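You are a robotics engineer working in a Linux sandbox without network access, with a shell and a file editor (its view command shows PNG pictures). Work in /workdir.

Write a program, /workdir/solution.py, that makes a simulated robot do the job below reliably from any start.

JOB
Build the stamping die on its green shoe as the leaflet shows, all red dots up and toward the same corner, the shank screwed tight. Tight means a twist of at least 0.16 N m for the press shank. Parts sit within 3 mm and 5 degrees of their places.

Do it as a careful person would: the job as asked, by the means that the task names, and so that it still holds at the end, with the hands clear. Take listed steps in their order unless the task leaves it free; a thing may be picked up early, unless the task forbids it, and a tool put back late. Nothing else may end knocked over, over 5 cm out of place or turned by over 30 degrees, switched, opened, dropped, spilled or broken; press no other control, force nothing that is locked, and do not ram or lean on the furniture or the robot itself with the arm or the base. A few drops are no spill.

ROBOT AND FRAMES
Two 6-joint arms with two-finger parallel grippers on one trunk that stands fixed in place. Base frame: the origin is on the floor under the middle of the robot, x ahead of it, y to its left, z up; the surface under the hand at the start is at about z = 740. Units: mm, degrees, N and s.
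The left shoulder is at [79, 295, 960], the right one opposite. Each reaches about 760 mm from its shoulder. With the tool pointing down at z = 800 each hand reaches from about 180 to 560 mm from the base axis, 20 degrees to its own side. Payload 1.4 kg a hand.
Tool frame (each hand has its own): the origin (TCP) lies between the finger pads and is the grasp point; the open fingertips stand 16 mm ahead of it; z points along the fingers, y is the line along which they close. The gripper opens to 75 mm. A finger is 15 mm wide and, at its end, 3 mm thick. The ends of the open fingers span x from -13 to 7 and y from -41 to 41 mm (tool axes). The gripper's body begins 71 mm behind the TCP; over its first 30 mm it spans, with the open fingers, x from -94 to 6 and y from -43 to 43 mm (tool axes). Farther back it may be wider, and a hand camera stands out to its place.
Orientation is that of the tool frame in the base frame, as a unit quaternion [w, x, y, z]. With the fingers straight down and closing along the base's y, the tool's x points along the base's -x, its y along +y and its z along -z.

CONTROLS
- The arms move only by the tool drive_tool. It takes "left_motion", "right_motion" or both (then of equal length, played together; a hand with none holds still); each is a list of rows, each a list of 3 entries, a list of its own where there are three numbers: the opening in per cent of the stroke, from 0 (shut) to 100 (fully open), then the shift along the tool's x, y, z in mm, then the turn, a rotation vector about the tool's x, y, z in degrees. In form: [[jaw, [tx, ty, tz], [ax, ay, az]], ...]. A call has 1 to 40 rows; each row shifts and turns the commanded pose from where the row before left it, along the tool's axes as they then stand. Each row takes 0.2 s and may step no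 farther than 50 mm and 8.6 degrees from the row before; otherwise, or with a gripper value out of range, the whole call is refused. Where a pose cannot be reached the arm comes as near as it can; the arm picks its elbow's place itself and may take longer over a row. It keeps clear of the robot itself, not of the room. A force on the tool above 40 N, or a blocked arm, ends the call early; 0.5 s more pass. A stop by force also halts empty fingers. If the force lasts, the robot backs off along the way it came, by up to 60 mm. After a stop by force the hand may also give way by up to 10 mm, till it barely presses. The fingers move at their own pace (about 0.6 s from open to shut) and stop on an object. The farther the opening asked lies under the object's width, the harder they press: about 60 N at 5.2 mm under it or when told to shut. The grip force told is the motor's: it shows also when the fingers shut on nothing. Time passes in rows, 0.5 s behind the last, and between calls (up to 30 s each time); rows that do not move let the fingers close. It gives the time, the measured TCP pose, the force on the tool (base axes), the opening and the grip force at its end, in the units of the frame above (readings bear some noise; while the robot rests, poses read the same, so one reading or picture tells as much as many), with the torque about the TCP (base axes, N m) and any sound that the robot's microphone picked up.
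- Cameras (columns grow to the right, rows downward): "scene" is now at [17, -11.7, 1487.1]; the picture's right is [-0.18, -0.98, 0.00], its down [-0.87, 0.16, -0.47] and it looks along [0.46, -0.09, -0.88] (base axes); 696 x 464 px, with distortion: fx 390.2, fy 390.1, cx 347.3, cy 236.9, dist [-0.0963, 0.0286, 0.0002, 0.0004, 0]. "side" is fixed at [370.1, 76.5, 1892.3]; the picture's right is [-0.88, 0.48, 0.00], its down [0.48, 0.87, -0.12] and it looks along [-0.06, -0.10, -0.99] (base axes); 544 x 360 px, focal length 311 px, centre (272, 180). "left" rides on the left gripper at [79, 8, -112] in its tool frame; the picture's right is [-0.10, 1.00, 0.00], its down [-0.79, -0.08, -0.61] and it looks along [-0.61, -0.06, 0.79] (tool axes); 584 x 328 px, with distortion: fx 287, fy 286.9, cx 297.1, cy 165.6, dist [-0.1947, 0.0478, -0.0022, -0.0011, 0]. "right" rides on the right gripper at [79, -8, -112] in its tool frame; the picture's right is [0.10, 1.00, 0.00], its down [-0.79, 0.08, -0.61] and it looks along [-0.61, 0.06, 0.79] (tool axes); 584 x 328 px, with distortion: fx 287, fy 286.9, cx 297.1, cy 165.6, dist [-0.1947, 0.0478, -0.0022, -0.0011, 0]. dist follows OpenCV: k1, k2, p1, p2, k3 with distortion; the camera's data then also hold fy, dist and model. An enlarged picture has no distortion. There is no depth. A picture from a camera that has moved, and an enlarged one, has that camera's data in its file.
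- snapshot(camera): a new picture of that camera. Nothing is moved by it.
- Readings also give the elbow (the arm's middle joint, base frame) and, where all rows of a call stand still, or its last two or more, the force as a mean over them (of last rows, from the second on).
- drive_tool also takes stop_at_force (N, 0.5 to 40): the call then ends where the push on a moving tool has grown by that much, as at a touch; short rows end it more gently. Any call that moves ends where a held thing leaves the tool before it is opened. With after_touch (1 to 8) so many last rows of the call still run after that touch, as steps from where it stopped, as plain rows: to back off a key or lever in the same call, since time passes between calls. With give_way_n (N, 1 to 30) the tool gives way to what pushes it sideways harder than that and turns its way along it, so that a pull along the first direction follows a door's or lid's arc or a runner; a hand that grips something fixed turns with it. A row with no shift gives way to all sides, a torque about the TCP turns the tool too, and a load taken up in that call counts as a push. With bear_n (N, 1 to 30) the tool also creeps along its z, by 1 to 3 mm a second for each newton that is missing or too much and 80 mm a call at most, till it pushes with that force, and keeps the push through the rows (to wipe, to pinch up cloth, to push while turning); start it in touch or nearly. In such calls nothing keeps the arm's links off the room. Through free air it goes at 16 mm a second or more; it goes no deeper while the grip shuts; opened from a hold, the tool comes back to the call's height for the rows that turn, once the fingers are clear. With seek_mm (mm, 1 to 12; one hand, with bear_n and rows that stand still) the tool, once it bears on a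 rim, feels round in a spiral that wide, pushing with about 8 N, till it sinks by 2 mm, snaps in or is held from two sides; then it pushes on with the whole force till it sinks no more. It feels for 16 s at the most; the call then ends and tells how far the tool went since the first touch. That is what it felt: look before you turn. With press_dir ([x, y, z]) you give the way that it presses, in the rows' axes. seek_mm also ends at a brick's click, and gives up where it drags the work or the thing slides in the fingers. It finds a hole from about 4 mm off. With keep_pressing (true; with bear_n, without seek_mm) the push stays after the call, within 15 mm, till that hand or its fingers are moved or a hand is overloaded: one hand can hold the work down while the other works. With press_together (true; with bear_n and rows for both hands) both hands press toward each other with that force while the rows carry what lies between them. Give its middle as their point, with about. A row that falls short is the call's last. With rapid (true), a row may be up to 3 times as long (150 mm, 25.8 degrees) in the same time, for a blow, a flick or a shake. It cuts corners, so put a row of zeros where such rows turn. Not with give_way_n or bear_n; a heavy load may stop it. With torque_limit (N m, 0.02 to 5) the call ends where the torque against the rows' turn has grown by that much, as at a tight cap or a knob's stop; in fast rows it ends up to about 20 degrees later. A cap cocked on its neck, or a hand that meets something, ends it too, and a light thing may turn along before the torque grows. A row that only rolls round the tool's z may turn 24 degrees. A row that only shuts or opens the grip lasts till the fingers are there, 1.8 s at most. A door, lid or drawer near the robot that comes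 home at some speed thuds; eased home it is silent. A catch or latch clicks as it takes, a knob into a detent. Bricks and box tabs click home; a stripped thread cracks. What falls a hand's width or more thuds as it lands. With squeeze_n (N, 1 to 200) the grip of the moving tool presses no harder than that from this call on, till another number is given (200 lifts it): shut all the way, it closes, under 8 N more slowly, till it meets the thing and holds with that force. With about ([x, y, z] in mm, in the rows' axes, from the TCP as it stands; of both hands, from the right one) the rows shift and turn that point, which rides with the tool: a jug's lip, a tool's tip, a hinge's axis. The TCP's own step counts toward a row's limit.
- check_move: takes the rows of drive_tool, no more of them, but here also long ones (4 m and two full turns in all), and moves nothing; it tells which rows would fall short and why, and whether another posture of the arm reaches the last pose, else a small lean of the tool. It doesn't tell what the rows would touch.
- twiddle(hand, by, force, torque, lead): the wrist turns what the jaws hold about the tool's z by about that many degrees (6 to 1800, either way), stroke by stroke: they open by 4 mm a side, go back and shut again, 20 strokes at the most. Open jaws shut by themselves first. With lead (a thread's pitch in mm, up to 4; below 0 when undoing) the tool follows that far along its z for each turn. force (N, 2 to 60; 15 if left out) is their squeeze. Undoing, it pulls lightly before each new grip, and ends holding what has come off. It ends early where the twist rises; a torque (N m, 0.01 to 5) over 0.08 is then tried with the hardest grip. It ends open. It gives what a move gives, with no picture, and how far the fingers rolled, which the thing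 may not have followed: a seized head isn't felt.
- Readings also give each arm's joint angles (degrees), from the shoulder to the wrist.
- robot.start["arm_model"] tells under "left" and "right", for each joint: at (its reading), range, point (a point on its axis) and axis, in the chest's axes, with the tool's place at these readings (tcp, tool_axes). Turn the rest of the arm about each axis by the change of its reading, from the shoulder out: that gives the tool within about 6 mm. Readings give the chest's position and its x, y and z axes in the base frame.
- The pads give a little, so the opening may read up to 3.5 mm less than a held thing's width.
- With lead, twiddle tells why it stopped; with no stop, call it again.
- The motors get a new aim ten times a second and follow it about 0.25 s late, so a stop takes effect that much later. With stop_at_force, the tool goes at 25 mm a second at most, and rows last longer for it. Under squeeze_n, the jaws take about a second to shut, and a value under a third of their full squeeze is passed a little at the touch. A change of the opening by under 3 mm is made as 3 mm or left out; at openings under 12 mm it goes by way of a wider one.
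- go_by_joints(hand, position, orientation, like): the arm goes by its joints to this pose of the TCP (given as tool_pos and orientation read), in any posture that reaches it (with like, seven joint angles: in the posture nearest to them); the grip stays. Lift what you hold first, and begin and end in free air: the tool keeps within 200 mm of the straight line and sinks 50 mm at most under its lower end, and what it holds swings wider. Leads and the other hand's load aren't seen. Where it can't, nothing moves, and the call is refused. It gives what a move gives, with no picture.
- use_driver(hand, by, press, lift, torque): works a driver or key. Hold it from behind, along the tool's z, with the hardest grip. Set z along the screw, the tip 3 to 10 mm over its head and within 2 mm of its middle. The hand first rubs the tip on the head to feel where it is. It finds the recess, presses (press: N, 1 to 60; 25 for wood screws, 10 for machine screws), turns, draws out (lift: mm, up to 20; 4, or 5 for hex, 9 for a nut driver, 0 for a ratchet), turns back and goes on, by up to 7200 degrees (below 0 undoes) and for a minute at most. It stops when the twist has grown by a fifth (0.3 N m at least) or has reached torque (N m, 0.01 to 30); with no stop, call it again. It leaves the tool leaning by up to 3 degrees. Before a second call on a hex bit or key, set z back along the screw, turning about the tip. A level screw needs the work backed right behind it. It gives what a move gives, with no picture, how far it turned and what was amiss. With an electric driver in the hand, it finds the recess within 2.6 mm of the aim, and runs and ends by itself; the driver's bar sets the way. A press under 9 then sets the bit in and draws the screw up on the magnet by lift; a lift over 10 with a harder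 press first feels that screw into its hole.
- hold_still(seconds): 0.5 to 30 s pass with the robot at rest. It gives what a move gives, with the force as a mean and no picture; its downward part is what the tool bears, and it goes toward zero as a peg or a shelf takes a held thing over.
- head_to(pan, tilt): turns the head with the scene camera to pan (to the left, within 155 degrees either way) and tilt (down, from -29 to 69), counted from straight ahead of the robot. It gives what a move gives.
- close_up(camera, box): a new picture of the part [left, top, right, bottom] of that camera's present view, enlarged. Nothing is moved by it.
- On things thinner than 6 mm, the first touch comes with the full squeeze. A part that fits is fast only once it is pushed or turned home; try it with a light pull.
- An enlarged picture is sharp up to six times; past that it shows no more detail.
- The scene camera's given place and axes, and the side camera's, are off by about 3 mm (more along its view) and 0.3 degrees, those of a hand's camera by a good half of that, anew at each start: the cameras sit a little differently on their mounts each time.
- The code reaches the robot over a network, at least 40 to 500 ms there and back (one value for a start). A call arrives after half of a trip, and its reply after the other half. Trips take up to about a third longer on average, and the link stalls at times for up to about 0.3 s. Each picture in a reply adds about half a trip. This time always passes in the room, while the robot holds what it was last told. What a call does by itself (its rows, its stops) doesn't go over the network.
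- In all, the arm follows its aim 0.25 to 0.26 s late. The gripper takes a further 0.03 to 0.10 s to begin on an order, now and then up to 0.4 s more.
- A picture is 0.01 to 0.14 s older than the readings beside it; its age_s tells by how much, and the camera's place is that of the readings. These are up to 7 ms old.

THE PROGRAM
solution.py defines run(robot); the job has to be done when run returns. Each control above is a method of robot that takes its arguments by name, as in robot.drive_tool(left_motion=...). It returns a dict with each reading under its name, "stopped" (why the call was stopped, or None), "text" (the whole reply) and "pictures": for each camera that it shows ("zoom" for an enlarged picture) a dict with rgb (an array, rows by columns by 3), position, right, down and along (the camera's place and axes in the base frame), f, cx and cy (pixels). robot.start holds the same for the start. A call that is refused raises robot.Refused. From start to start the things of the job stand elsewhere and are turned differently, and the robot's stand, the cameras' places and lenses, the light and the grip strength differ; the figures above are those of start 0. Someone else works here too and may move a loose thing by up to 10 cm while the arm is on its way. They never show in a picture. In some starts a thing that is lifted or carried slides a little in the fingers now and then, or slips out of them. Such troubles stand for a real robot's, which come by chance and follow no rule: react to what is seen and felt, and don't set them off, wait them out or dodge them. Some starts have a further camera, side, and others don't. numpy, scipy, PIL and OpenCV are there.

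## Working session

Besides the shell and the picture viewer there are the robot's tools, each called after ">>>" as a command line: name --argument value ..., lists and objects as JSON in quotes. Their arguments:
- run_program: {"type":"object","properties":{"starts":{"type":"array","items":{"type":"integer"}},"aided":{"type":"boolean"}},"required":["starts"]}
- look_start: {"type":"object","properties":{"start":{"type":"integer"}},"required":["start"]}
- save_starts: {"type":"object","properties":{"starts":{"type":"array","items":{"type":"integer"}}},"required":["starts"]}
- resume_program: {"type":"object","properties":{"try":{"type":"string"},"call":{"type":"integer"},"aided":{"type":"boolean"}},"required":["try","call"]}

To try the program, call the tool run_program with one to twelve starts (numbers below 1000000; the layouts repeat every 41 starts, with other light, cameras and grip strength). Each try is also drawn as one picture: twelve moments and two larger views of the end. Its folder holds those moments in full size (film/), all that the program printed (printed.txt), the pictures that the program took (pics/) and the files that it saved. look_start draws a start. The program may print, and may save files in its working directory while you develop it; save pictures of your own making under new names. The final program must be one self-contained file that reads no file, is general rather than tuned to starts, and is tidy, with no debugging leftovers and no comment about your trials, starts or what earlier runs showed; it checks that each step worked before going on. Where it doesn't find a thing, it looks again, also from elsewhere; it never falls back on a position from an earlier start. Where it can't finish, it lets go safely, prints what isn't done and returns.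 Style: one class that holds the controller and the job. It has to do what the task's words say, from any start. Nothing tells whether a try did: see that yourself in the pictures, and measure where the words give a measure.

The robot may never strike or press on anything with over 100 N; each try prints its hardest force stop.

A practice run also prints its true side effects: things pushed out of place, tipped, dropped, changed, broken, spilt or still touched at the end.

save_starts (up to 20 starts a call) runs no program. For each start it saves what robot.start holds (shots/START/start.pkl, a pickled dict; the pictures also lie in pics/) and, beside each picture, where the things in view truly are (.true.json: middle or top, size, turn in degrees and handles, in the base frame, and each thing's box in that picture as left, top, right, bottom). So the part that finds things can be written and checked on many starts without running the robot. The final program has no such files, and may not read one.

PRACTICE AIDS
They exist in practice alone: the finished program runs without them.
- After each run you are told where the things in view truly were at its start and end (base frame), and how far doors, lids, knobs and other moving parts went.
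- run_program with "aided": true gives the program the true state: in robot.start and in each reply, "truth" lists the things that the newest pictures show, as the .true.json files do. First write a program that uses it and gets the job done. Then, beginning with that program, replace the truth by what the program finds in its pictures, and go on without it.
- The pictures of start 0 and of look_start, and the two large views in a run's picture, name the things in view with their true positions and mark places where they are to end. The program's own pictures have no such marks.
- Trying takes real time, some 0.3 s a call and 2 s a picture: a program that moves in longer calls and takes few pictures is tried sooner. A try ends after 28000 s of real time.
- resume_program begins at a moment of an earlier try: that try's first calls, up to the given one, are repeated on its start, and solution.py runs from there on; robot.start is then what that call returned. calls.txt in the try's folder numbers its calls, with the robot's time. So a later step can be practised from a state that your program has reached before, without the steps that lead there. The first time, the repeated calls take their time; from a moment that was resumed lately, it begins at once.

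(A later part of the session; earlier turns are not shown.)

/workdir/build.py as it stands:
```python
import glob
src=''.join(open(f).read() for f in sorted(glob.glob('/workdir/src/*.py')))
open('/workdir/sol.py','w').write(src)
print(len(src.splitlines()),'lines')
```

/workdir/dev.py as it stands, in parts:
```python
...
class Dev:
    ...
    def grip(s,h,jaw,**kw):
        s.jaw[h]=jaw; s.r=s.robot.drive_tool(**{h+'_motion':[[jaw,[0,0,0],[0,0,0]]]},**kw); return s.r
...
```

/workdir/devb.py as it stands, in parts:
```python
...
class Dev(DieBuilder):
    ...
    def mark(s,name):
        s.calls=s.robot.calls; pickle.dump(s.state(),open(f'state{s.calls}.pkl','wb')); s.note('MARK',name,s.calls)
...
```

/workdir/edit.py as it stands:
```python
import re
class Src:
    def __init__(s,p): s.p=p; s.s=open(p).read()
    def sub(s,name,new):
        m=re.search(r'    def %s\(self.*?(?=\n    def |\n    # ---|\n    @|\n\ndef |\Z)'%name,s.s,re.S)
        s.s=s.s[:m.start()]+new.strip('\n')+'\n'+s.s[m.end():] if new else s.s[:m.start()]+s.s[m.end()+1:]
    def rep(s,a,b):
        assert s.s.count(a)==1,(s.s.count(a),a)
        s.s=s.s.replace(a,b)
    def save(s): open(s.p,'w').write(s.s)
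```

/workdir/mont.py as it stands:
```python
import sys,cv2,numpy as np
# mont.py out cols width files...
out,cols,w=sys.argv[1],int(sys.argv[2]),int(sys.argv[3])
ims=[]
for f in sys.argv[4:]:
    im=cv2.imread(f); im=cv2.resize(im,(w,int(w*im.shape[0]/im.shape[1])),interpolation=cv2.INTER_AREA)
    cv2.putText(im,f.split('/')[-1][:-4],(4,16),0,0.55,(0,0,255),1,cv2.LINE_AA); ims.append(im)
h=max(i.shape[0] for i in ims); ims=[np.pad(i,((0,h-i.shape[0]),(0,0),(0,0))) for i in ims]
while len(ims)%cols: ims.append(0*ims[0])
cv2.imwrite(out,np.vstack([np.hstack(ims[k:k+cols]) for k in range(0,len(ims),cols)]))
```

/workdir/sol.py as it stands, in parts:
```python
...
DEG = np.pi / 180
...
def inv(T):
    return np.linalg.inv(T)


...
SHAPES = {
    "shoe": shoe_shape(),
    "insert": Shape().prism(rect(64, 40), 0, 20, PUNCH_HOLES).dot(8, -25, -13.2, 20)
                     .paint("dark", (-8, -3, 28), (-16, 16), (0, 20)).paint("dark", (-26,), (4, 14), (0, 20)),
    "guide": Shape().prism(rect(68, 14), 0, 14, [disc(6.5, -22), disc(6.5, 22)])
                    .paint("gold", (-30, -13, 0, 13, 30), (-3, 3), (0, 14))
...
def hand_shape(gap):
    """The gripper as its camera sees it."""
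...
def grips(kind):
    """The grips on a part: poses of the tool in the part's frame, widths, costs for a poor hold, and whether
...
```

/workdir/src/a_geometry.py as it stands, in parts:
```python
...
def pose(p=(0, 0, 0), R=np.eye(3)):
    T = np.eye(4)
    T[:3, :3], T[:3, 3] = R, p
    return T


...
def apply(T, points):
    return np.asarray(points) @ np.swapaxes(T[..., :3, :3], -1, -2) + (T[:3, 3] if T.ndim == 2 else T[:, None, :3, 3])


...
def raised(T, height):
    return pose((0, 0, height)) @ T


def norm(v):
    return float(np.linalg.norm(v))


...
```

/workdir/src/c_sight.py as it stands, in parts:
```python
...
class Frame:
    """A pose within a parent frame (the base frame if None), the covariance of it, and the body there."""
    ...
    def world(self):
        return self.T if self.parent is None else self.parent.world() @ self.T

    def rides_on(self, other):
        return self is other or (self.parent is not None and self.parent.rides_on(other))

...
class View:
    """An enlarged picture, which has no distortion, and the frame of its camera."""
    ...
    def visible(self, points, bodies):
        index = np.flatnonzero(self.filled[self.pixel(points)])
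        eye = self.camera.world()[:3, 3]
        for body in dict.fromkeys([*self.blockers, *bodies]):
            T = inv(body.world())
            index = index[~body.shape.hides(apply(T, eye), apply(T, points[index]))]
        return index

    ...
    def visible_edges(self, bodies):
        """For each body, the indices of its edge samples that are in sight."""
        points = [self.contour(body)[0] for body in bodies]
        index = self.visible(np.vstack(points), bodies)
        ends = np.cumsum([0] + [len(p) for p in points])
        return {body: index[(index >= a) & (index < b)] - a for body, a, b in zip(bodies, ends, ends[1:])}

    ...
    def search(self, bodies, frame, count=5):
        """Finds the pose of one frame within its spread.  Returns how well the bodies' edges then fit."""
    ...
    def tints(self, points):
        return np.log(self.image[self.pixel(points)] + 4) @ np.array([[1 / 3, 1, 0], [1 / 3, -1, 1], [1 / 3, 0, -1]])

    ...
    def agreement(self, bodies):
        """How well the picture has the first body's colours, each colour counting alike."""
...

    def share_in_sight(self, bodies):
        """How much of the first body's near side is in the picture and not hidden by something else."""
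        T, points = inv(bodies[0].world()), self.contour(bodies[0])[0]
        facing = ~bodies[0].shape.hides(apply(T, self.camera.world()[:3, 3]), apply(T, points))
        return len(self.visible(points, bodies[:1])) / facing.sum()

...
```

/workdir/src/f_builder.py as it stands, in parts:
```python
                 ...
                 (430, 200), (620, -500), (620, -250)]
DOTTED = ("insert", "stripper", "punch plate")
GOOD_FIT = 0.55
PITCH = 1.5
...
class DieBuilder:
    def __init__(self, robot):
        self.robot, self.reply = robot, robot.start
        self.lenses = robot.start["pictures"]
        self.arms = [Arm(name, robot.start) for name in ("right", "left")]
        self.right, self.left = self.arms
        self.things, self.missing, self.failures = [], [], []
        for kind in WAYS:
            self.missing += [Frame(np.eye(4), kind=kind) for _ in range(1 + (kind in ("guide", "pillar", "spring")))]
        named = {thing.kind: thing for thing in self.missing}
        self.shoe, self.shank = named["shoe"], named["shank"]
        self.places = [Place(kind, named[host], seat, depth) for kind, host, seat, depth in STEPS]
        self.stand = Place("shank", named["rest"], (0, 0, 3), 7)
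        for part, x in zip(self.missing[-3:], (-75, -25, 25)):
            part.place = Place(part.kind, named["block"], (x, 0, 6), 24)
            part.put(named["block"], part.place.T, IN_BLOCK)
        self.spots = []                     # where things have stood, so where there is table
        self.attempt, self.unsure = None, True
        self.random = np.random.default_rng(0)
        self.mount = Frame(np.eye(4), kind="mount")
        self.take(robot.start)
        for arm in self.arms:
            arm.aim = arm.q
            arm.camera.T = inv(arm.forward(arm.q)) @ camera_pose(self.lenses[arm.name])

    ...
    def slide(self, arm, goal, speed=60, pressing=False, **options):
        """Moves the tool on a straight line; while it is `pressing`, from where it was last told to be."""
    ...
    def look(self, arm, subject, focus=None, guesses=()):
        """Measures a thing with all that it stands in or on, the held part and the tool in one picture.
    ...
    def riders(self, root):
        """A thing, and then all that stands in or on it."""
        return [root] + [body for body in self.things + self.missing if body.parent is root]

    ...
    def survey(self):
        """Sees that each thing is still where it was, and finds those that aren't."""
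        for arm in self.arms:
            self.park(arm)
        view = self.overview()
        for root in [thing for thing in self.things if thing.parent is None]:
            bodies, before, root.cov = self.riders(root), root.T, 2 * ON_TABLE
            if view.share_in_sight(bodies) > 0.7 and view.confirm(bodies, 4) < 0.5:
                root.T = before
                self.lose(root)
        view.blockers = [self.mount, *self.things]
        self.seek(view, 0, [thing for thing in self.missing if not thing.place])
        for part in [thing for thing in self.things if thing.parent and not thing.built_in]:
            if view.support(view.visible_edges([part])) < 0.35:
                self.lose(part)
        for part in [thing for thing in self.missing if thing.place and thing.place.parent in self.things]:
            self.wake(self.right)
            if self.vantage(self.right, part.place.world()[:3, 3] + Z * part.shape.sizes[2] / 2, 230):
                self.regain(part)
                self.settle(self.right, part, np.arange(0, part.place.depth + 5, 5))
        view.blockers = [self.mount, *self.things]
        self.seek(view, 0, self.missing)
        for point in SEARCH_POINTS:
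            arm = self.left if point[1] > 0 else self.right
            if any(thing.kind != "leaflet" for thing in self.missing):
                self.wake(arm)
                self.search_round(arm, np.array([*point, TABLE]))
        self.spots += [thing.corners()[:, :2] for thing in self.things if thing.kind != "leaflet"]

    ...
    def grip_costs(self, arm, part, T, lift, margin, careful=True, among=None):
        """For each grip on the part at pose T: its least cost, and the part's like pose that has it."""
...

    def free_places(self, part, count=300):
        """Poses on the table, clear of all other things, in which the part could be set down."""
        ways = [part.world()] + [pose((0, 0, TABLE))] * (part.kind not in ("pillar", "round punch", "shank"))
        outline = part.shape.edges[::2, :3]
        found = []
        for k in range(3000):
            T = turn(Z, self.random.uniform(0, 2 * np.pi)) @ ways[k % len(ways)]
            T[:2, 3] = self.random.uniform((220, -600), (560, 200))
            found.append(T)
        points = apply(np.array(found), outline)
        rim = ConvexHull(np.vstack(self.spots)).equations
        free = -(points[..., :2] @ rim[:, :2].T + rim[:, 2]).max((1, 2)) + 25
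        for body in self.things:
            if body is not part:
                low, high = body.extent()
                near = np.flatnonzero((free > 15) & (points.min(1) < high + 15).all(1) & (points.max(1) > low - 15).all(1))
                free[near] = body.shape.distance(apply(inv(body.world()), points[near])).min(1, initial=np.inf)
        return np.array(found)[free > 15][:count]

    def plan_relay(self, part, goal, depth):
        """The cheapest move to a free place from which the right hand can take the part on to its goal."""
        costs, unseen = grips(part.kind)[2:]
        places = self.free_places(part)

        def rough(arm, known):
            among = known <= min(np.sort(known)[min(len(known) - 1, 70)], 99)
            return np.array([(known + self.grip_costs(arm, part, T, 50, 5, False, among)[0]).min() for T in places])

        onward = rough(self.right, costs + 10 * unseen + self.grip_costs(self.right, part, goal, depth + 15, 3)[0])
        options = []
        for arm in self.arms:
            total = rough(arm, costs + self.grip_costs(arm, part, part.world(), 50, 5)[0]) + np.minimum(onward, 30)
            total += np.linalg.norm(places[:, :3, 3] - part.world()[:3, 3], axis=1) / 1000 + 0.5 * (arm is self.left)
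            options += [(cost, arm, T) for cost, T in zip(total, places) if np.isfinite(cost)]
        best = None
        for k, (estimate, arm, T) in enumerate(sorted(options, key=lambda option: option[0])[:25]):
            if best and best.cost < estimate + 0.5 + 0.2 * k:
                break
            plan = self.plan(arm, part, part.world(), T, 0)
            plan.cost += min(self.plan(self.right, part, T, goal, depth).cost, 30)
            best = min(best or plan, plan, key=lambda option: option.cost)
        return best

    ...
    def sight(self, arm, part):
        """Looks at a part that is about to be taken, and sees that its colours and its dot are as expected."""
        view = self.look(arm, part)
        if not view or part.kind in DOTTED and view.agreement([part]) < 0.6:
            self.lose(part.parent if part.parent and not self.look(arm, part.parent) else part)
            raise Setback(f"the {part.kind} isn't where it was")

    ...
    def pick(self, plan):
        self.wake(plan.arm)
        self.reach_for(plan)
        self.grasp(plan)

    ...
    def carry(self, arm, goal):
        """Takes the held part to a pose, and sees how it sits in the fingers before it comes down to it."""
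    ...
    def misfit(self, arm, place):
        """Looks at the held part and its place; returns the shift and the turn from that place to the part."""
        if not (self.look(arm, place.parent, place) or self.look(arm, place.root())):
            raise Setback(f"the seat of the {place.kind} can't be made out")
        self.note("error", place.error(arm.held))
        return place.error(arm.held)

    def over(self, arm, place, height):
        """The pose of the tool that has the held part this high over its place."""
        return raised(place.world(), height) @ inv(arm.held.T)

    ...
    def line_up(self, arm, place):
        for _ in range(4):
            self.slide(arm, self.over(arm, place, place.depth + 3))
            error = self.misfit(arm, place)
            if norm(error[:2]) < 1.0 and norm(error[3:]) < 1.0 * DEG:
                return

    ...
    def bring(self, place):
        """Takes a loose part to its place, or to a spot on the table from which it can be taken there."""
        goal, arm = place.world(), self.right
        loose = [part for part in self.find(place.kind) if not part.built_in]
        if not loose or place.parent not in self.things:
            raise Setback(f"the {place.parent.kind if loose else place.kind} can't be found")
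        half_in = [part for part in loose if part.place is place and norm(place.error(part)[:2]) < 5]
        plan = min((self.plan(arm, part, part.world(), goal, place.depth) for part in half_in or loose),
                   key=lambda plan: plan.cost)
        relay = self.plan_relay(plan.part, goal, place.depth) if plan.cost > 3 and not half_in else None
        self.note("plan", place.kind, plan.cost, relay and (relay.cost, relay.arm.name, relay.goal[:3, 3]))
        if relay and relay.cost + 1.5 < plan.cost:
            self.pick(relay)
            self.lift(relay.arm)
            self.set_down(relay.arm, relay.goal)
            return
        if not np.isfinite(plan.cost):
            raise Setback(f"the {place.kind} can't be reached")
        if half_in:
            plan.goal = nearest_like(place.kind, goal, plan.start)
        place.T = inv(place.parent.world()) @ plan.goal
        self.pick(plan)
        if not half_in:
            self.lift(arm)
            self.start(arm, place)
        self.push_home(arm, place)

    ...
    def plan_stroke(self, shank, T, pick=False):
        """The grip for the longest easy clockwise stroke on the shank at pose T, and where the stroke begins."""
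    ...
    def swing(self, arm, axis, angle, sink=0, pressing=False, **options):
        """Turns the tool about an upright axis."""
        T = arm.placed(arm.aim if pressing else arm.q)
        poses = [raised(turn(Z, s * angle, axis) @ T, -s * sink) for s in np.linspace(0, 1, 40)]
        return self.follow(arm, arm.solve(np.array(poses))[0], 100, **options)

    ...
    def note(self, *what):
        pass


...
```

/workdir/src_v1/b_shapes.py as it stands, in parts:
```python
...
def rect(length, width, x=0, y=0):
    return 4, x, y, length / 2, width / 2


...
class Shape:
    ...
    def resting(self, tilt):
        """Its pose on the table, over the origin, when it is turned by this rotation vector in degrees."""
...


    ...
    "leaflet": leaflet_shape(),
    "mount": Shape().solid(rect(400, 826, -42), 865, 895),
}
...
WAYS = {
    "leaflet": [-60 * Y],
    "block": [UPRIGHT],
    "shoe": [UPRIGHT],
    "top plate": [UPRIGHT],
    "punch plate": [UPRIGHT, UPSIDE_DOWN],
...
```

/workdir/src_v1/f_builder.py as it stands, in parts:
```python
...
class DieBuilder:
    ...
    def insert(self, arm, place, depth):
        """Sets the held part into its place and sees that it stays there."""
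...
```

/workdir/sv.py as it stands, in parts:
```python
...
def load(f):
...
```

>>> run_program --starts '[10,54,18,3]'

```text
start 10: the program ran to its end; ended at 627 s after 382 calls; force stops 0; side effects: none; picture: runs/019_start10/film.png
truly, at the start (base frame, mm): die shoe middle [387.0, -126.0, 756.0], turned -75.0 degrees; die insert middle [259.0, -221.0, 750.0], turned -174.0 degrees; guide pillar middle [506.0, -324.0, 802.0], turned -90.0 degrees; strip guide middle [502.0, -111.0, 747.0], turned 49.0 degrees; die spring middle [432.0, -286.0, 756.0], turned 64.0 degrees; guide pillar middle [506.0, -374.0, 802.0], turned -90.0 degrees; strip guide middle [387.0, 12.0, 747.0], turned 160.0 degrees; die spring middle [263.0, -343.0, 756.0], turned -23.0 degrees; stripper plate middle [293.0, 174.0, 744.0], turned -62.0 degrees; punch plate middle [417.0, 131.0, 746.0], turned 77.0 degrees; round punch middle [506.0, -424.0, 775.0], turned -90.0 degrees; square punch middle [517.0, -196.0, 769.0], turned 84.0 degrees; top plate middle [542.0, 75.0, 749.0], turned 90.0 degrees; press shank middle [350.0, -310.0, 753.0], turned 91.0 degrees; shank rest middle [380.0, -440.0, 745.0], turned -90.0 degrees; tool block middle [506.0, -399.0, 755.0], turned -90.0 degrees
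truly, at the end (base frame, mm): die shoe middle [387.0, -126.0, 756.0], turned -75.0 degrees; die insert middle [387.0, -127.0, 764.0], turned -75.0 degrees; guide pillar middle [403.0, -182.0, 802.0], turned -75.0 degrees; strip guide middle [359.0, -134.0, 771.0], turned 105.0 degrees; die spring middle [371.0, -71.0, 802.0], turned 81.0 degrees; guide pillar middle [371.0, -71.0, 802.0], turned -76.0 degrees; strip guide middle [415.0, -119.0, 771.0], turned 105.0 degrees; die spring middle [402.0, -182.0, 802.0], turned -141.0 degrees; stripper plate middle [387.0, -126.0, 782.0], turned -74.0 degrees; punch plate middle [387.0, -127.0, 824.0], turned -74.0 degrees; round punch middle [383.0, -111.0, 810.0], turned -45.0 degrees; square punch middle [391.0, -138.0, 810.0], turned 105.0 degrees; top plate middle [387.0, -127.0, 839.0], turned 106.0 degrees; press shank middle [383.0, -441.0, 766.0], turned 171.0 degrees; shank rest middle [382.0, -441.0, 745.0], turned -90.0 degrees; tool block middle [506.0, -399.0, 755.0], turned -90.0 degrees

start 54: the program ran to its end; ended at 339 s after 139 calls; force stops 0; side effects: none; picture: runs/019_start54/film.png
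truly, at the start (base frame, mm): die shoe middle [451.0, -103.0, 756.0], turned -122.0 degrees; die insert middle [206.0, -158.0, 750.0], turned -64.0 degrees; guide pillar middle [469.0, -249.0, 802.0], turned -96.0 degrees; strip guide middle [324.0, -203.0, 747.0], turned 62.0 degrees; die spring middle [290.0, -109.0, 756.0], turned -108.0 degrees; guide pillar middle [464.0, -299.0, 802.0], turned -96.0 degrees; strip guide middle [347.0, 46.0, 747.0], turned -92.0 degrees; die spring middle [180.0, -254.0, 756.0], turned -78.0 degrees; stripper plate middle [229.0, 289.0, 744.0], turned -125.0 degrees; punch plate middle [222.0, 68.0, 746.0], turned 69.0 degrees; round punch middle [460.0, -349.0, 775.0], turned -96.0 degrees; square punch middle [642.0, -316.0, 769.0], turned 42.0 degrees; top plate middle [446.0, 143.0, 749.0], turned -88.0 degrees; press shank middle [533.0, -497.0, 753.0], turned -74.0 degrees; tool block middle [462.0, -324.0, 755.0], turned -96.0 degrees; shank rest middle [330.0, -390.0, 745.0], turned -90.0 degrees
truly, at the end (base frame, mm): die shoe middle [451.0, -103.0, 756.0], turned -122.0 degrees; die insert middle [206.0, -158.0, 750.0], turned -64.0 degrees; guide pillar middle [469.0, -249.0, 802.0], turned -96.0 degrees; strip guide middle [324.0, -203.0, 747.0], turned 62.0 degrees; die spring middle [290.0, -109.0, 756.0], turned -108.0 degrees; guide pillar middle [464.0, -299.0, 802.0], turned -96.0 degrees; strip guide middle [347.0, 46.0, 747.0], turned -92.0 degrees; die spring middle [180.0, -254.0, 756.0], turned -78.0 degrees; stripper plate middle [229.0, 289.0, 744.0], turned -125.0 degrees; punch plate middle [222.0, 68.0, 746.0], turned 69.0 degrees; round punch middle [460.0, -349.0, 775.0], turned -96.0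 degrees; square punch middle [642.0, -316.0, 769.0], turned 42.0 degrees; top plate middle [446.0, 143.0, 749.0], turned -88.0 degrees; press shank middle [533.0, -497.0, 753.0], turned -74.0 degrees; shank rest middle [330.0, -390.0, 745.0], turned -90.0 degrees; tool block middle [462.0, -324.0, 755.0], turned -96.0 degrees
Setback: the insert isn't where it was.
Setback: the insert isn't where it was.
Setback: the insert isn't where it was.
Setback: the insert isn't where it was.
Setback: the insert isn't where it was.
Setback: the insert isn't where it was.
Setback: the insert isn't where it was.
Setback: the insert isn't where it was.
Setback: the insert isn't where it was.
Not done insert

start 18: the program ran to its end; ended at 749 s after 458 calls; force stops 0; side effects: none; picture: runs/019_start18/film.png
truly, at the start (base frame, mm): die shoe middle [397.0, -183.0, 756.0], turned 16.0 degrees; die insert middle [491.0, 164.0, 750.0], turned 136.0 degrees; guide pillar middle [459.0, -438.0, 802.0], turned -82.0 degrees; strip guide middle [262.0, -328.0, 747.0], turned 142.0 degrees; die spring middle [548.0, -286.0, 756.0], turned -155.0 degrees; guide pillar middle [466.0, -488.0, 802.0], turned -82.0 degrees; strip guide middle [397.0, -339.0, 747.0], turned 77.0 degrees; die spring middle [304.0, -464.0, 756.0], turned 2.0 degrees; stripper plate middle [308.0, 26.0, 744.0], turned -102.0 degrees; punch plate middle [450.0, -9.0, 746.0], turned -93.0 degrees; round punch middle [473.0, -537.0, 775.0], turned -82.0 degrees; square punch middle [591.0, -392.0, 769.0], turned 4.0 degrees; top plate middle [553.0, -76.0, 749.0], turned 80.0 degrees; press shank middle [336.0, -383.0, 753.0], turned 47.0 degrees; shank rest middle [380.0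, -540.0, 745.0], turned -90.0 degrees; tool block middle [470.0, -512.0, 755.0], turned -82.0 degrees
truly, at the end (base frame, mm): die shoe middle [397.0, -183.0, 756.0], turned 16.0 degrees; die insert middle [397.0, -183.0, 764.0], turned 16.0 degrees; guide pillar middle [453.0, -167.0, 802.0], turned 16.0 degrees; strip guide middle [389.0, -156.0, 771.0], turned -164.0 degrees; die spring middle [454.0, -167.0, 802.0], turned 57.0 degrees; guide pillar middle [342.0, -199.0, 802.0], turned 61.0 degrees; strip guide middle [405.0, -211.0, 771.0], turned 16.0 degrees; die spring middle [342.0, -199.0, 802.0], turned 17.0 degrees; stripper plate middle [398.0, -184.0, 782.0], turned 16.0 degrees; punch plate middle [397.0, -183.0, 824.0], turned 16.0 degrees; round punch middle [382.0, -188.0, 810.0], turned -74.0 degrees; square punch middle [409.0, -180.0, 810.0], turned 16.0 degrees; top plate middle [398.0, -183.0, 839.0], turned 16.0 degrees; press shank middle [380.0, -540.0, 766.0], turned -126.0 degrees; shank rest middle [380.0, -540.0, 745.0], turned -90.0 degrees; tool block middle [470.0, -512.0, 755.0], turned -82.0 degrees
Setback: the shoe isn't where it was.

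start 3: the program ran to its end; ended at 552 s after 407 calls; force stops 0; side effects: none; picture: runs/019_start3/film.png
truly, at the start (base frame, mm): die shoe middle [434.0, -140.0, 756.0], turned 100.0 degrees; die insert middle [365.0, -388.0, 750.0], turned 96.0 degrees; guide pillar middle [443.0, -451.0, 802.0], turned -92.0 degrees; strip guide middle [494.0, -292.0, 747.0], turned 128.0 degrees; die spring middle [386.0, -312.0, 756.0], turned -150.0 degrees; guide pillar middle [441.0, -501.0, 802.0], turned -92.0 degrees; strip guide middle [254.0, -204.0, 747.0], turned -46.0 degrees; die spring middle [627.0, -519.0, 756.0], turned -80.0 degrees; stripper plate middle [269.0, -49.0, 744.0], turned 104.0 degrees; punch plate middle [360.0, 58.0, 746.0], turned -91.0 degrees; round punch middle [440.0, -551.0, 775.0], turned -92.0 degrees; square punch middle [310.0, -327.0, 769.0], turned -100.0 degrees; top plate middle [461.0, 105.0, 749.0], turned 112.0 degrees; press shank middle [374.0, -670.0, 753.0], turned 53.0 degrees; tool block middle [441.0, -526.0, 755.0], turned -92.0 degrees; leaflet middle [671.0, -254.0, 873.0], turned -89.0 degrees
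truly, at the end (base frame, mm): die shoe middle [434.0, -140.0, 756.0], turned 100.0 degrees; die insert middle [434.0, -140.0, 764.0], turned 100.0 degrees; guide pillar middle [424.0, -83.0, 802.0], turned 99.0 degrees; strip guide middle [462.0, -135.0, 771.0], turned 99.0 degrees; die spring middle [444.0, -198.0, 802.0], turned -35.0 degrees; guide pillar middle [444.0, -197.0, 802.0], turned 101.0 degrees; strip guide middle [405.0, -145.0, 771.0], turned -80.0 degrees; die spring middle [424.0, -83.0, 802.0], turned -130.0 degrees; stripper plate middle [434.0, -141.0, 782.0], turned 100.0 degrees; punch plate middle [434.0, -140.0, 824.0], turned 100.0 degrees; round punch middle [437.0, -157.0, 810.0], turned 114.0 degrees; square punch middle [432.0, -129.0, 810.0], turned -80.0 degrees; top plate middle [434.0, -140.0, 839.0], turned 100.0 degrees; press shank middle [331.0, -590.0, 766.0], turned -134.0 degrees; shank rest middle [331.0, -590.0, 745.0], turned -90.0 degrees; tool block middle [440.0, -526.0, 755.0], turned -92.0 degrees
Setback: the top plate isn't where it was.
Setback: the shoe isn't where it was.
Setback: the shoe isn't where it was.
```

```bash
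cd /workdir; for s in 10 18 3; do echo == $s; python lg.py runs/019_start$s; done; python lg.py runs/019_start54 | head -12
```

```text
== 10

2.3 #3 recover
10.7 #14 insert 0.7 W (2.2,1d,z13) (2.1,1d,z13) (0.4,0d,z12) (0.1,0d,z-1) (0.6,1d,z-0)
72.5 #43 guide 0.6 (1.1,0d,z13) (0.4,0d,z13) (0.6,1d,z-0) (0.4,2d,z-1)
105.8 #68 guide 0.5 (1.1,1d,z13) (2.0,0d,z12) (1.4,0d,z14) (1.2,0d,z12) (0.6,1d,z-1) (0.3,0d,z-1)
140.3 #95 pillar 0.2 (0.8,0d,z21) (0.5,0d,z0) (0.6,1d,z0)
175.6 #116 pillar 0.2 (0.8,0d,z21) (0.6,0d,z0) (0.7,1d,z-1)
209.3 #139 stripper 2.3 (0.9,0d,z82) W (1.8,1d,z80) (1.3,0d,z82) (0.4,0d,z82) (0.4,1d,z1) (0.3,1d,z1)
263.4 #169 spring 0.3 (0.6,1d,z73) W (2.0,0d,z71) (0.3,0d,z74) (1.0,0d,z-1) (0.7,4d,z2)
311.5 #196 spring 0.3 (1.1,0d,z73) (0.1,0d,z73) (0.7,0d,z-0) (0.6,4d,z2)
351.7 #221 punch plate 1.9 (0.7,0d,z43) (0.5,0d,z0) (0.6,1d,z1)
391.0 #242 round punch 1.2 (0.3,0d,z52) (0.5,1d,z1) (0.1,1d,z2)
426.9 #263 square punch 0.7 (1.1,1d,z52) (0.9,0d,z51) (1.3,1d,z0) (0.2,0d,z-1)
465.8 #288 top plate inf ((1.0), 'left', ([380.0, 19.7, 740. ]))
514.4 #315 top plate 0.3 (1.0,1d,z32) W (0.3,1d,z0) (0.2,1d,z1)
562.7 #340 shank inf ((3.8), 'right', ([ 333.1, -328.9, 754.9 ]))
592.0 #359 shank 3.2 ((3.6), 'right', ([ 330.5 , -345.9, 754.8])) (1.2,0d,z10) (0.4,0d,z10) (1.1,1d,z0) (0.6,0d,z0)
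626.8 #382
 626.8 real 734.23

== 18

2.3 #3 recover
11.6 #14 insert inf ((0.9), 'left', ([384.5, 28.3, 740. ]))
64.0 #37 insert 0.7 (0.6,1d,z13) (0.4,1d,z0) (0.4,1d,z0)
112.8 #63 guide 0.5  hold 29 guide 0.90 [0.90 -0.13 -1.96 | 0.13 -3.05 -0.04] (0.7,0d,z13) (0.4,2d,z-0) (0.4,1d,z-1)
145.7 #88 guide 0.6 (1.3,0d,z14) (0.8,0d,z13) (0.4,2d,z0) (0.2,0d,z-1)
180.3 #113 pillar 0.2 (0.7,0d,z21) (0.8,0d,z0) (0.9,0d,z1)
225.8 #140 pillar 0.2 (1.2,0d,z20) (1.4,0d,z19) (1.2,0d,z22) (1.1,0d,z21) (1.6,1d,z0) (0.9,0d,z0)
265.5 #167 stripper inf ((2.2), 'left', ([334.2, -28.2 , 740. ]))
305.5 #185 stripper 1.3 (1.7,0d,z81) (1.0,0d,z82) (0.6,0d,z1) (0.5,0d,z1)
349.9 #213 spring 0.3 (0.9,0d,z75) (0.4,0d,z-0) (0.1,0d,z3)
382.8 #234 spring 0.3 (1.2,0d,z74) (1.0,0d,z73) W (1.2,1d,z-0) (1.0,4d,z3)
432.6 #260 punch plate inf ((1.5), 'right', ([422.8 , -22.9, 740. ]))
462.5 #279 punch plate 0.5 (2.1,1d,z42) (0.5,0d,z41) (0.4,0d,z0) (0.2,1d,z0)
501.3 #302 round punch 1.2 (0.3,1d,z52) W (2.5,1d,z49) (0.2,0d,z51) W (0.9,0d,z-0) (0.1,0d,z2)
553.0 #330 square punch 2.4 (1.5,1d,z51) (0.7,0d,z51) (2.1,1d,z1) (0.3,1d,z0)
589.2 #357 top plate 2.0 look 154 shoe [0. 0. 0.]FAIL
 614.8 SETBACK the shoe isn't where it was
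614.8 #375 recover
634.3 #390 top plate 3.7 ((2.5), 'right', ([478.2, -44.9 , 740. ])) (1.7,0d,z30) (0.5,0d,z31) (0.3,0d,z-0) (0.1,0d,z-0)
674.3 #413 shank inf ((3.4), 'right', ([ 338.3, -452.2, 754.8]))
704.3 #430 shank 3.0 ((3.4), 'right', ([ 355.2, -458.2, 754.8])) (1.6,1d,z8) (2.2,0d,z9) (1.0,0d,z10) W (0.4,0d,z0) (0.4,1d,z-0)
748.9 #458
 748.9 real 816.98

== 3

1.5 #3 recover
9.9 #14 insert 0.7 (1.7,1d,z13) (1.4,0d,z11) (1.6,0d,z14) (2.1,0d,z12) (0.6,0d,z0) (0.3,1d,z-0)
55.1 #45 guide 0.6 (1.6,1d,z14) (1.9,1d,z10) (0.5,0d,z14) (0.4,1d,z-1) (0.8,1d,z-1)
81.1 #70 guide 0.9  hold 32 guide 0.86 [-0.33 -0.01 1.03 | -0.00 3.11 0.01] (1.0,3d,z16) (1.0,1d,z12) (1.0,0d,z12) (0.9,0d,z13) (0.2,0d,z-1) (0.4,3d,z-1)
108.0 #97 pillar 0.2 (0.1,0d,z21) (0.5,1d,z1) (0.2,0d,z1)
140.8 #118 pillar 0.2 (1.9,0d,z21) (0.9,0d,z21) (0.1,0d,z1) (0.4,1d,z1)
178.3 #141 stripper 1.3 (1.1,0d,z84) (0.7,0d,z83) (1.7,0d,z1) (0.7,1d,z1)
207.2 #164 spring 0.3 (0.3,0d,z77) W  hold 76 spring 0.80 [2.64 -0.41 -1.92 | 0.44 1.60 -0.01] (3.2,2d,z1) (1.0,2d,z0)
244.8 #186 spring 2.1 (1.7,0d,z75) (0.7,0d,z73) (1.4,0d,z-0) (0.4,1d,z0)
279.1 #211 punch plate 0.6 W (1.0,0d,z44) (0.2,0d,z-1) (0.4,0d,z1)
312.4 #232 round punch 1.2 W W (1.1,1d,z52) (1.4,1d,z51) (0.3,0d,z52) (0.1,1d,z1) (0.3,0d,z2)
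347.5 #257 square punch 0.7 (1.7,0d,z53) (1.6,1d,z50) (0.9,1d,z52) (0.8,0d,z-0) (0.7,1d,z-2)
378.6 #282 top plate 3.3 ((0.6), 'left', ([423.3, 46.5, 740. ])) look 122 top plate [0.26 0.26 0.08]FAIL
 397.2 SETBACK the top plate isn't where it was
397.2 #289 recover
403.4 #299 top plate 0.9 look 128 shoe [0. 0. 0.]FAIL
 424.4 SETBACK the shoe isn't where it was
424.4 #312 recover
441.9 #327 top plate 0.9 look 137 shoe [0. 0. 0.]FAIL
 469.2 SETBACK the shoe isn't where it was
469.2 #346 recover
491.6 #361 top plate 2.3 (1.0,0d,z31) (0.4,0d,z30) (0.6,1d,z-0) (0.4,1d,z-0)
522.5 #384 shank 3.0 ((3.5), 'right', ([ 368.2, -518.4, 754.7])) (0.5,0d,z9) (0.3,1d,z-1) (0.4,1d,z-1)
552.3 #407
 552.3 real 711.58


2.5 #3 recover
47.4 #21 insert inf ((3.2), 'left', ([ 252.6, -158.9, 740. ]))
  72.5 SETBACK the insert isn't where it was
72.5 #28 recover
81.5 #38 insert inf ((34.6), 'left', ([ 283.2, -159.3, 760. ]))
 103.5 SETBACK the insert isn't where it was
103.5 #41 recover
115.5 #52 insert inf ((36.6), 'left', ([ 242.5, -161.9, 760. ]))
 137.0 SETBACK the insert isn't where it was
137.0 #55 recover
149.0 #66 insert inf ((38.8), 'left', ([ 278.1, -163.7, 760. ]))
```

```bash
cd /workdir && python lg.py runs/019_start54 45 75 150| tail -8; ls runs/019_start54/look*.jpg | head -8;  python mont.py v/m.jpg 2 600 runs/019_start18/look154.jpg runs/019_start3/look128.jpg runs/019_start3/look122.jpg runs/019_start54/look006.jpg
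```

```text
 61.4 look 7 stripper [0.78 0.78 0.9 ] f 291 rel [0.07 6.81 6.88 | 1.02 3.38 0.88] 
 65.2 . l 11 miss [0.8 -1.5 -1.0 | 0.2 0.2 -0.5] F [-2.8, 0.7, -1.3] Tz -0.0 gap 75.00 0.10 
 65.2 look 8 top plate [0.86 0.86 1. ] f 388 rel [3.91 -5.25 -3.11 | 2.30 0.43 0.45] 
 72.5 . l 28 miss [3.9 0.2 0.9 | -0.4 -0.3 0.1] F [-1.5, 1.6, 0.8] Tz -0.0 gap 75.00 0.00 
 72.5 look 9 insert [0.78 0.78 0.36] f 465 rel [-4.85 -7.67 -5.11 | 1.10 -0.31 0.47] 
 72.5 SETBACK the insert isn't where it was
 72.5 MARK recover 28

runs/019_start54/look003.jpg
runs/019_start54/look004.jpg
runs/019_start54/look006.jpg
runs/019_start54/look007.jpg
runs/019_start54/look008.jpg
runs/019_start54/look009.jpg
runs/019_start54/look010.jpg
runs/019_start54/look011.jpg
```

View /workdir/v/m.jpg

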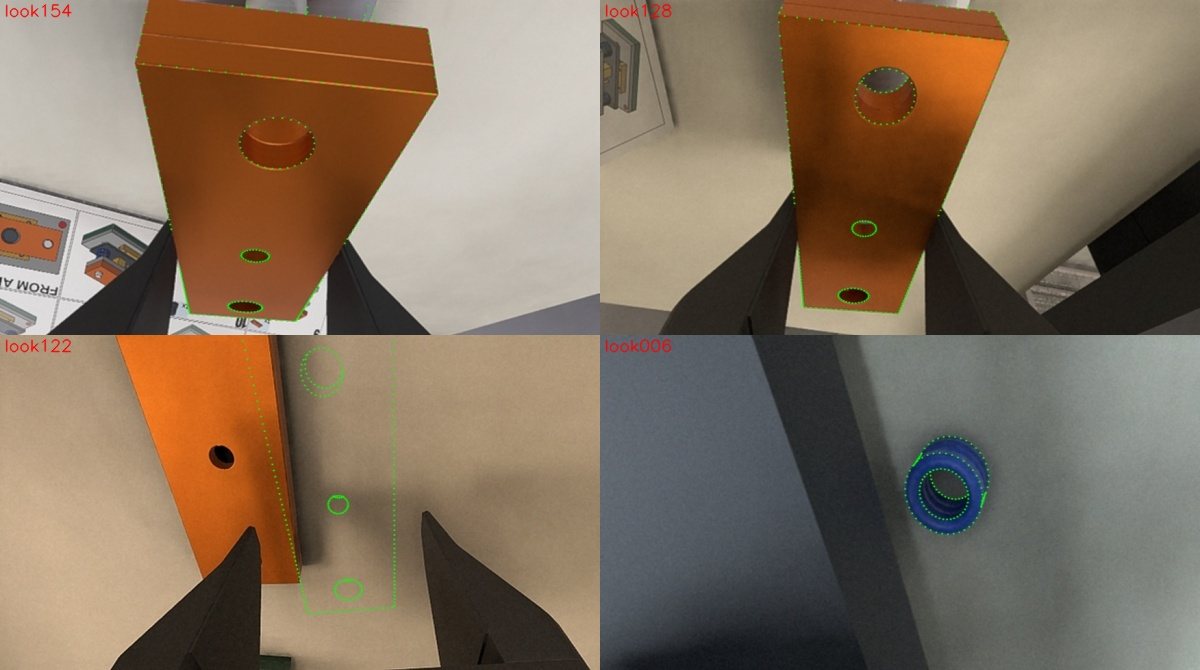

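```bash
cd /workdir && grep 'seek insert' runs/019_start54/log.txt | head -4; grep 'look.*insert' runs/019_start54/log.txt | head -4 | cut -c1-70; python mont.py v/m.jpg 2 700 runs/019_start54/look009.jpg runs/019_start54/look010.jpg
```

```text
  11.9 seek insert 0.60 [ 212.26 -158.17  750.  ]
  81.5 seek insert 0.60 [ 212.26 -158.14  750.  ]
 115.5 seek insert 0.61 [ 212.25 -158.16  750.  ]
 149.0 seek insert 0.60 [ 212.24 -158.15  750.  ]
  72.5   look 9 insert [0.78 0.78 0.36] f 465 rel [-4.85 -7.67 -5.11 |
 103.5   look 10 insert [0.82 0.82 0.43] f 583 rel [-2.07 1.76 0.68 | 
 137.0   look 11 insert [0.83 0.83 0.37] f 597 rel [-2.53 0.78 0.13 | 
 170.6   look 12 insert [0.84 0.84 0.43] f 591 rel [-2.69 0.87 0.85 | 
```

View /workdir/v/m.jpg

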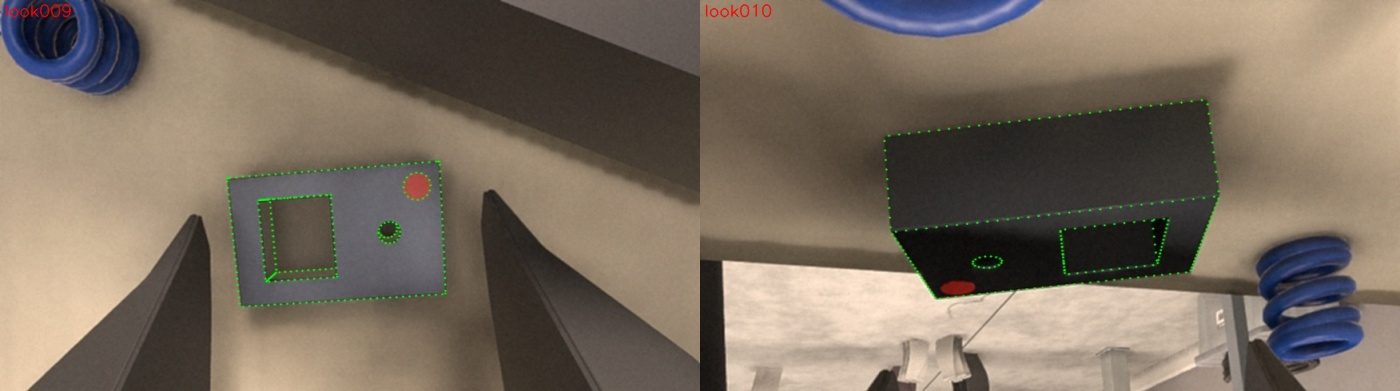

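```bash
cd /workdir && cat > off2.py <<'E'
from devb import *
import glob,re
def load_look(run,n):
    things,arms,arm,points,png,d=pickle.load(open(f'runs/{run}/look{n:03d}.pkl','rb'))
    for t in things: t.shape=SHAPES[t.kind]
    mount=Frame(np.eye(4),kind='mount')
    v=View(dict(rgb=cv2.imdecode(png,1),**d),arm.camera,[arm.fingers,mount,*things])
    return v,things,arm
E
cat > t2.py <<'E'
from off2 import *
for run in ('019_start10','019_start18','019_start3'):
    out={}
    for l in open(f'runs/{run}/log.txt'):
        m=re.search(r'look (\d+) (shoe|punch plate|rest) \[([^\]]*)',l)
        if not m: continue
        v,things,arm=load_look(run,int(m.group(1)))
        if not arm.held: continue
        root=[t for t in things if t.kind==m.group(2)][0]; root=root.parent or root
        seen=v.visible_edges([t for t in things if t.rides_on(root)])
        out.setdefault(arm.held.kind,[]).append(f"{sum(map(len,seen.values()))}/{float(m.group(3).split()[0]):.2f}"[:-0 or None].replace('/0.','/'))
    print(run)
    for k,v in out.items(): print('  ',k,*v[:9])
E
OMP_NUM_THREADS=1 python t2.py
```

```text
019_start10
   insert 488/90 228/87 214/88 211/89 234/85
   guide 536/88 177/84 177/87 209/79 619/85 155/85 155/85 158/86 150/86
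   pillar 516/85 442/88 374/88 559/82 269/87 271/87
   stripper 88/92 66/88 76/89 88/92 89/91 232/76
   spring 1028/78 424/78 393/79 425/81 229/80 466/82 205/84 208/84 140/88
   punch plate 64/72 71/79 136/82
   round punch 569/77 367/77 297/81
   square punch 358/74 315/82 329/87 321/78
   top plate 59/95 76/92 171/81
   shank 98/92 95/90 97/91 59/86
019_start18
   insert 242/83 185/84 190/86
   guide 546/84 153/89 200/78 643/86 164/74 177/74 198/66
   pillar 484/85 455/85 376/85 554/83 254/85 250/86 259/86 249/87 249/85
   stripper 116/76 114/77 122/74 298/82
   spring 576/87 478/87 264/75 1104/74 625/81 599/82 306/81
   punch plate 144/71 111/68 159/81 223/77
   round punch 994/72 758/80 756/82 764/82 753/82
   square punch 244/73 231/81 239/80 308/76
   top plate 8/00 105/90 58/92 59/91 152/84
   shank 27/88 27/76 26/78 26/76 27/69
019_start3
   insert 237/85 202/85 183/86 185/84 188/81 173/86
   guide 526/81 154/83 155/79 160/79 179/78 554/84 187/85 199/85 200/87
   pillar 470/85 434/87 357/86 537/81 245/87 247/87 239/87
   stripper 127/84 105/85 117/84 321/70
   spring 664/79 534/83 349/70 715/74 755/77 760/78 458/78
   punch plate 104/78 79/78 177/78
   round punch 554/76 413/77 410/73 372/77 332/73
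   square punch 368/73 319/83 307/84 331/81 303/79
   top plate 1/00 0/00 22/87 19/84 15/81 103/86
   shank 28/84 26/75 24/73
```

```bash
cd /workdir && python - <<'E'
import sys; sys.path.insert(0,'/workdir')
from edit import Src
f=Src('/workdir/src/b_shapes.py')
f.rep('rect(400, 826, -42), 865, 895','rect(400, 836, -35), 865, 895')
f.save()
f=Src('/workdir/src/c_sight.py')
f.rep('''    def share_in_sight(''','''    def lacks_dot(self, body):
        """Whether the body's red dot should be in sight, but isn't there."""
        points = apply(body.world(), np.reshape([p for p, colour in body.shape.spots if colour == "red"], (-1, 3)))
        points = points[self.visible(points, [body])]
        return len(points) > 2 and self.tints(points)[:, 1].max() < 0.4

    def share_in_sight(''')
f.save()
f=Src('/workdir/src/f_builder.py')
f.rep('DOTTED = ("insert", "stripper", "punch plate")\n','')
f.rep("part.kind in DOTTED and view.agreement([part]) < 0.6","view.lacks_dot(part)")
f.rep("and sees that its colours and its dot are as expected","and sees that its dot is where it should be")
f.sub('plan','''
    def blindness(self, arm, place, T, grip, width):
        """The cost of how little the hand's camera would see of a place, with its part at T in this grip."""
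        bodies, lens = self.riders(place.root()), self.lenses[arm.name]
        fingers = Frame(T @ grip)
        fingers.shape = hand_shape(width)
        blank = dict(lens, rgb=np.ones_like(lens["rgb"]), f=0.93 * lens["f"])
        view = View(blank, Frame(fingers.T @ arm.camera.T), [fingers, Frame(T, kind=place.kind)])
        seen = sum(map(len, view.visible_edges(bodies).values()))
        return 6 * max(0, 1 - seen / min(70, len(bodies[0].shape.edges) / 4)) ** 2

    def plan(self, arm, part, start, goal, place=None):
        """The cheapest way to bring a part from one pose to another, on the table or in a place, in one grip."""
        holds, widths, costs, unseen = grips(part.kind)
        lift = 15 + place.depth if place else 15
        picking, starts = self.grip_costs(arm, part, start, 50, 5)
        placing, goals = self.grip_costs(arm, part, goal, lift, 3, among=np.isfinite(picking))
        total = costs + picking + placing + (10 * unseen if place else 0)
        unchecked = np.full(len(total), place is not None)
        while unchecked[k := np.argmin(total)] and np.isfinite(total[k]):
            total[k] += self.blindness(arm, place, raised(goals[k], lift - 6), holds[k], widths[k])
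            unchecked[k] = False
        return SimpleNamespace(cost=total[k], arm=arm, part=part, grip=holds[k], width=widths[k],
                               start=starts[k], goal=goals[k])
''')
f.rep('''def plan_relay(self, part, goal, depth):
        """The cheapest move to a free place from which the right hand can take the part on to its goal."""
        costs, unseen = grips(part.kind)[2:]
        places = self.free_places(part)
''','''def plan_relay(self, part, place):
        """The cheapest move to a free spot from which the right hand can take the part on to its place."""
        costs, unseen = grips(part.kind)[2:]
        spots, goal = self.free_spots(part), place.world()
''')
f.rep("[0]).min() for T in places])","[0]).min() for T in spots])")
f.rep("self.grip_costs(self.right, part, goal, depth + 15, 3)[0])\n","self.grip_costs(self.right, part, goal, place.depth + 15, 3)[0])\n        stuck = 25 - 5 * spots[:, 2, 2]\n")
f.rep("np.minimum(onward, 30)","np.minimum(onward, stuck)")
f.rep("np.linalg.norm(places[:, :3, 3]","np.linalg.norm(spots[:, :3, 3]")
f.rep("zip(total, places)","zip(total, spots)")
f.rep("self.plan(arm, part, part.world(), T, 0)","self.plan(arm, part, part.world(), T)")
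f.rep("min(self.plan(self.right, part, T, goal, depth).cost, 30)","min(self.plan(self.right, part, T, goal, place).cost, 25 - 5 * T[2, 2])")
f.rep("def free_places(self","def free_spots(self")
f.rep('''        ways = [part.world()] + [pose((0, 0, TABLE))] * (part.kind not in ("pillar", "round punch", "shank"))
''','''        now = part.world()
        ways = [part.shape.resting(tilt) for tilt in WAYS[part.kind]]
        ways = [T for T in ways if T[2, 2] > now[2, 2] - 0.3 and T[2, 2] < now[2, 2] + 1.3]
''')
f.rep("self.plan(arm, part, part.world(), goal, place.depth)","self.plan(arm, part, part.world(), goal, place)")
f.rep("self.plan_relay(plan.part, goal, place.depth)","self.plan_relay(plan.part, place)")
f.rep("self.spots = [] ","self.ground = [] ".ljust(len("self.spots = [] ")))
f.s=f.s.replace("self.spots +=","self.ground +=").replace("np.vstack(self.spots)","np.vstack(self.ground)")
f.save()
E
grep -n "ways = " -B3 -A14 src/f_builder.py | sed -n 1,30p
```

```text
445-    def free_spots(self, part, count=300):
446-        """Poses on the table, clear of all other things, in which the part could be set down."""
447-        now = part.world()
448:        ways = [part.shape.resting(tilt) for tilt in WAYS[part.kind]]
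449:        ways = [T for T in ways if T[2, 2] > now[2, 2] - 0.3 and T[2, 2] < now[2, 2] + 1.3]
450-        outline = part.shape.edges[::2, :3]
451-        found = []
452-        for k in range(3000):
453-            T = turn(Z, self.random.uniform(0, 2 * np.pi)) @ ways[k % len(ways)]
454-            T[:2, 3] = self.random.uniform((220, -600), (560, 200))
455-            found.append(T)
456-        points = apply(np.array(found), outline)
457-        rim = ConvexHull(np.vstack(self.ground)).equations
458-        free = -(points[..., :2] @ rim[:, :2].T + rim[:, 2]).max((1, 2)) + 25
459-        for body in self.things:
460-            if body is not part:
461-                low, high = body.extent()
462-                near = np.flatnonzero((free > 15) & (points.min(1) < high + 15).all(1) & (points.max(1) > low - 15).all(1))
463-                free[near] = body.shape.distance(apply(inv(body.world()), points[near])).min(1, initial=np.inf)
```

```bash
cd /workdir && python - <<'E'
import sys; sys.path.insert(0,'/workdir')
from edit import Src
f=Src('/workdir/src/f_builder.py')
f.rep('''        now = part.world()
        ways = [part.shape.resting(tilt) for tilt in WAYS[part.kind]]
        ways = [T for T in ways if T[2, 2] > now[2, 2] - 0.3 and T[2, 2] < now[2, 2] + 1.3]
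''','''        ways = [part.shape.resting(tilt) for tilt in WAYS[part.kind]]
        ways = [T for T in ways if -0.3 < T[2, 2] - part.world()[2, 2] < 1.3] or ways[:1]
''')
f.save()
E
python build.py
cat > solution.py <<'E'
import sys
sys.path.insert(0,'/workdir')
from devb import *
def run(robot):
    b=Dev(robot,'019_start10/state382.pkl')
    try:
        arm=b.right; place=b.places[-1]; shank=b.shank
        plan=b.plan_stroke(shank,place.world(),True)
        b.note('stroke',plan.cost,plan.sweep/DEG,np.degrees(np.arccos(-(plan.goal@plan.grip)[2,2])),plan.grip[:3,3])
        place.T=inv(place.parent.world())@plan.goal
        b.pick(plan); b.lift(arm)
        b.carry(arm,raised(place.world(),place.depth+15)); b.look(arm,place.root()); b.line_up(arm,place)
        b.mark('lined')
        def truth():
            r=b.robot.snapshot(camera='right')
            b.note('TRUTH',[(t['name'],t['centre'],t['yaw'],t['tilt']) for t in r['truth'] if t['name'] in('press shank','top plate')])
        truth()
        for h in (6,4,2,0):
            b.slide(arm,b.over(arm,place,h),20,pressing=h<6); b.misfit(arm,place); truth()
        b.mark('down')
        axis=place.world()[:3,3]
        for k in range(3):
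            b.swing(arm,axis,-plan.sweep/3,0.2,True); b.misfit(arm,place); truth()
        b.mark('swung')
    except Exception: b.note(traceback.format_exc()); print('EXC')
E
```

```text
1658 lines
```

>>> resume_program --try "019_start10" --call 382 --aided true

```text
start 10: the program ran to its end; ended at 678 s after 39 calls; force stops 0; side effects: sd shank is still touched; picture: runs/020_start10/film.png
truly, at the start (base frame, mm): die shoe middle [387.0, -126.0, 756.0], turned -75.0 degrees; die insert middle [259.0, -221.0, 750.0], turned -174.0 degrees; guide pillar middle [506.0, -324.0, 802.0], turned -90.0 degrees; strip guide middle [502.0, -111.0, 747.0], turned 49.0 degrees; die spring middle [432.0, -286.0, 756.0], turned 64.0 degrees; guide pillar middle [506.0, -374.0, 802.0], turned -90.0 degrees; strip guide middle [387.0, 12.0, 747.0], turned 160.0 degrees; die spring middle [263.0, -343.0, 756.0], turned -23.0 degrees; stripper plate middle [293.0, 174.0, 744.0], turned -62.0 degrees; punch plate middle [417.0, 131.0, 746.0], turned 77.0 degrees; round punch middle [506.0, -424.0, 775.0], turned -90.0 degrees; square punch middle [517.0, -196.0, 769.0], turned 84.0 degrees; top plate middle [542.0, 75.0, 749.0], turned 90.0 degrees; press shank middle [350.0, -310.0, 753.0], turned 91.0 degrees; shank rest middle [380.0, -440.0, 745.0], turned -90.0 degrees; tool block middle [506.0, -399.0, 755.0], turned -90.0 degrees
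truly, at the end (base frame, mm): die shoe middle [387.0, -126.0, 756.0], turned -75.0 degrees; die insert middle [387.0, -127.0, 764.0], turned -75.0 degrees; guide pillar middle [402.0, -182.0, 802.0], turned -74.0 degrees; strip guide middle [359.0, -133.0, 771.0], turned 105.0 degrees; die spring middle [371.0, -71.0, 802.0], turned 81.0 degrees; guide pillar middle [371.0, -71.0, 802.0], turned -76.0 degrees; strip guide middle [415.0, -119.0, 771.0], turned 105.0 degrees; die spring middle [402.0, -182.0, 802.0], turned -141.0 degrees; stripper plate middle [387.0, -126.0, 782.0], turned -75.0 degrees; punch plate middle [387.0, -127.0, 824.0], turned -75.0 degrees; round punch middle [383.0, -111.0, 811.0], turned -45.0 degrees; square punch middle [390.0, -138.0, 811.0], turned 105.0 degrees; top plate middle [386.0, -127.0, 839.0], turned 106.0 degrees; press shank middle [386.0, -127.0, 870.0], turned 97.0 degrees; tool block middle [506.0, -399.0, 755.0], turned -90.0 degrees; shank rest middle [384.0, -442.0, 745.0], turned -90.0 degrees
```

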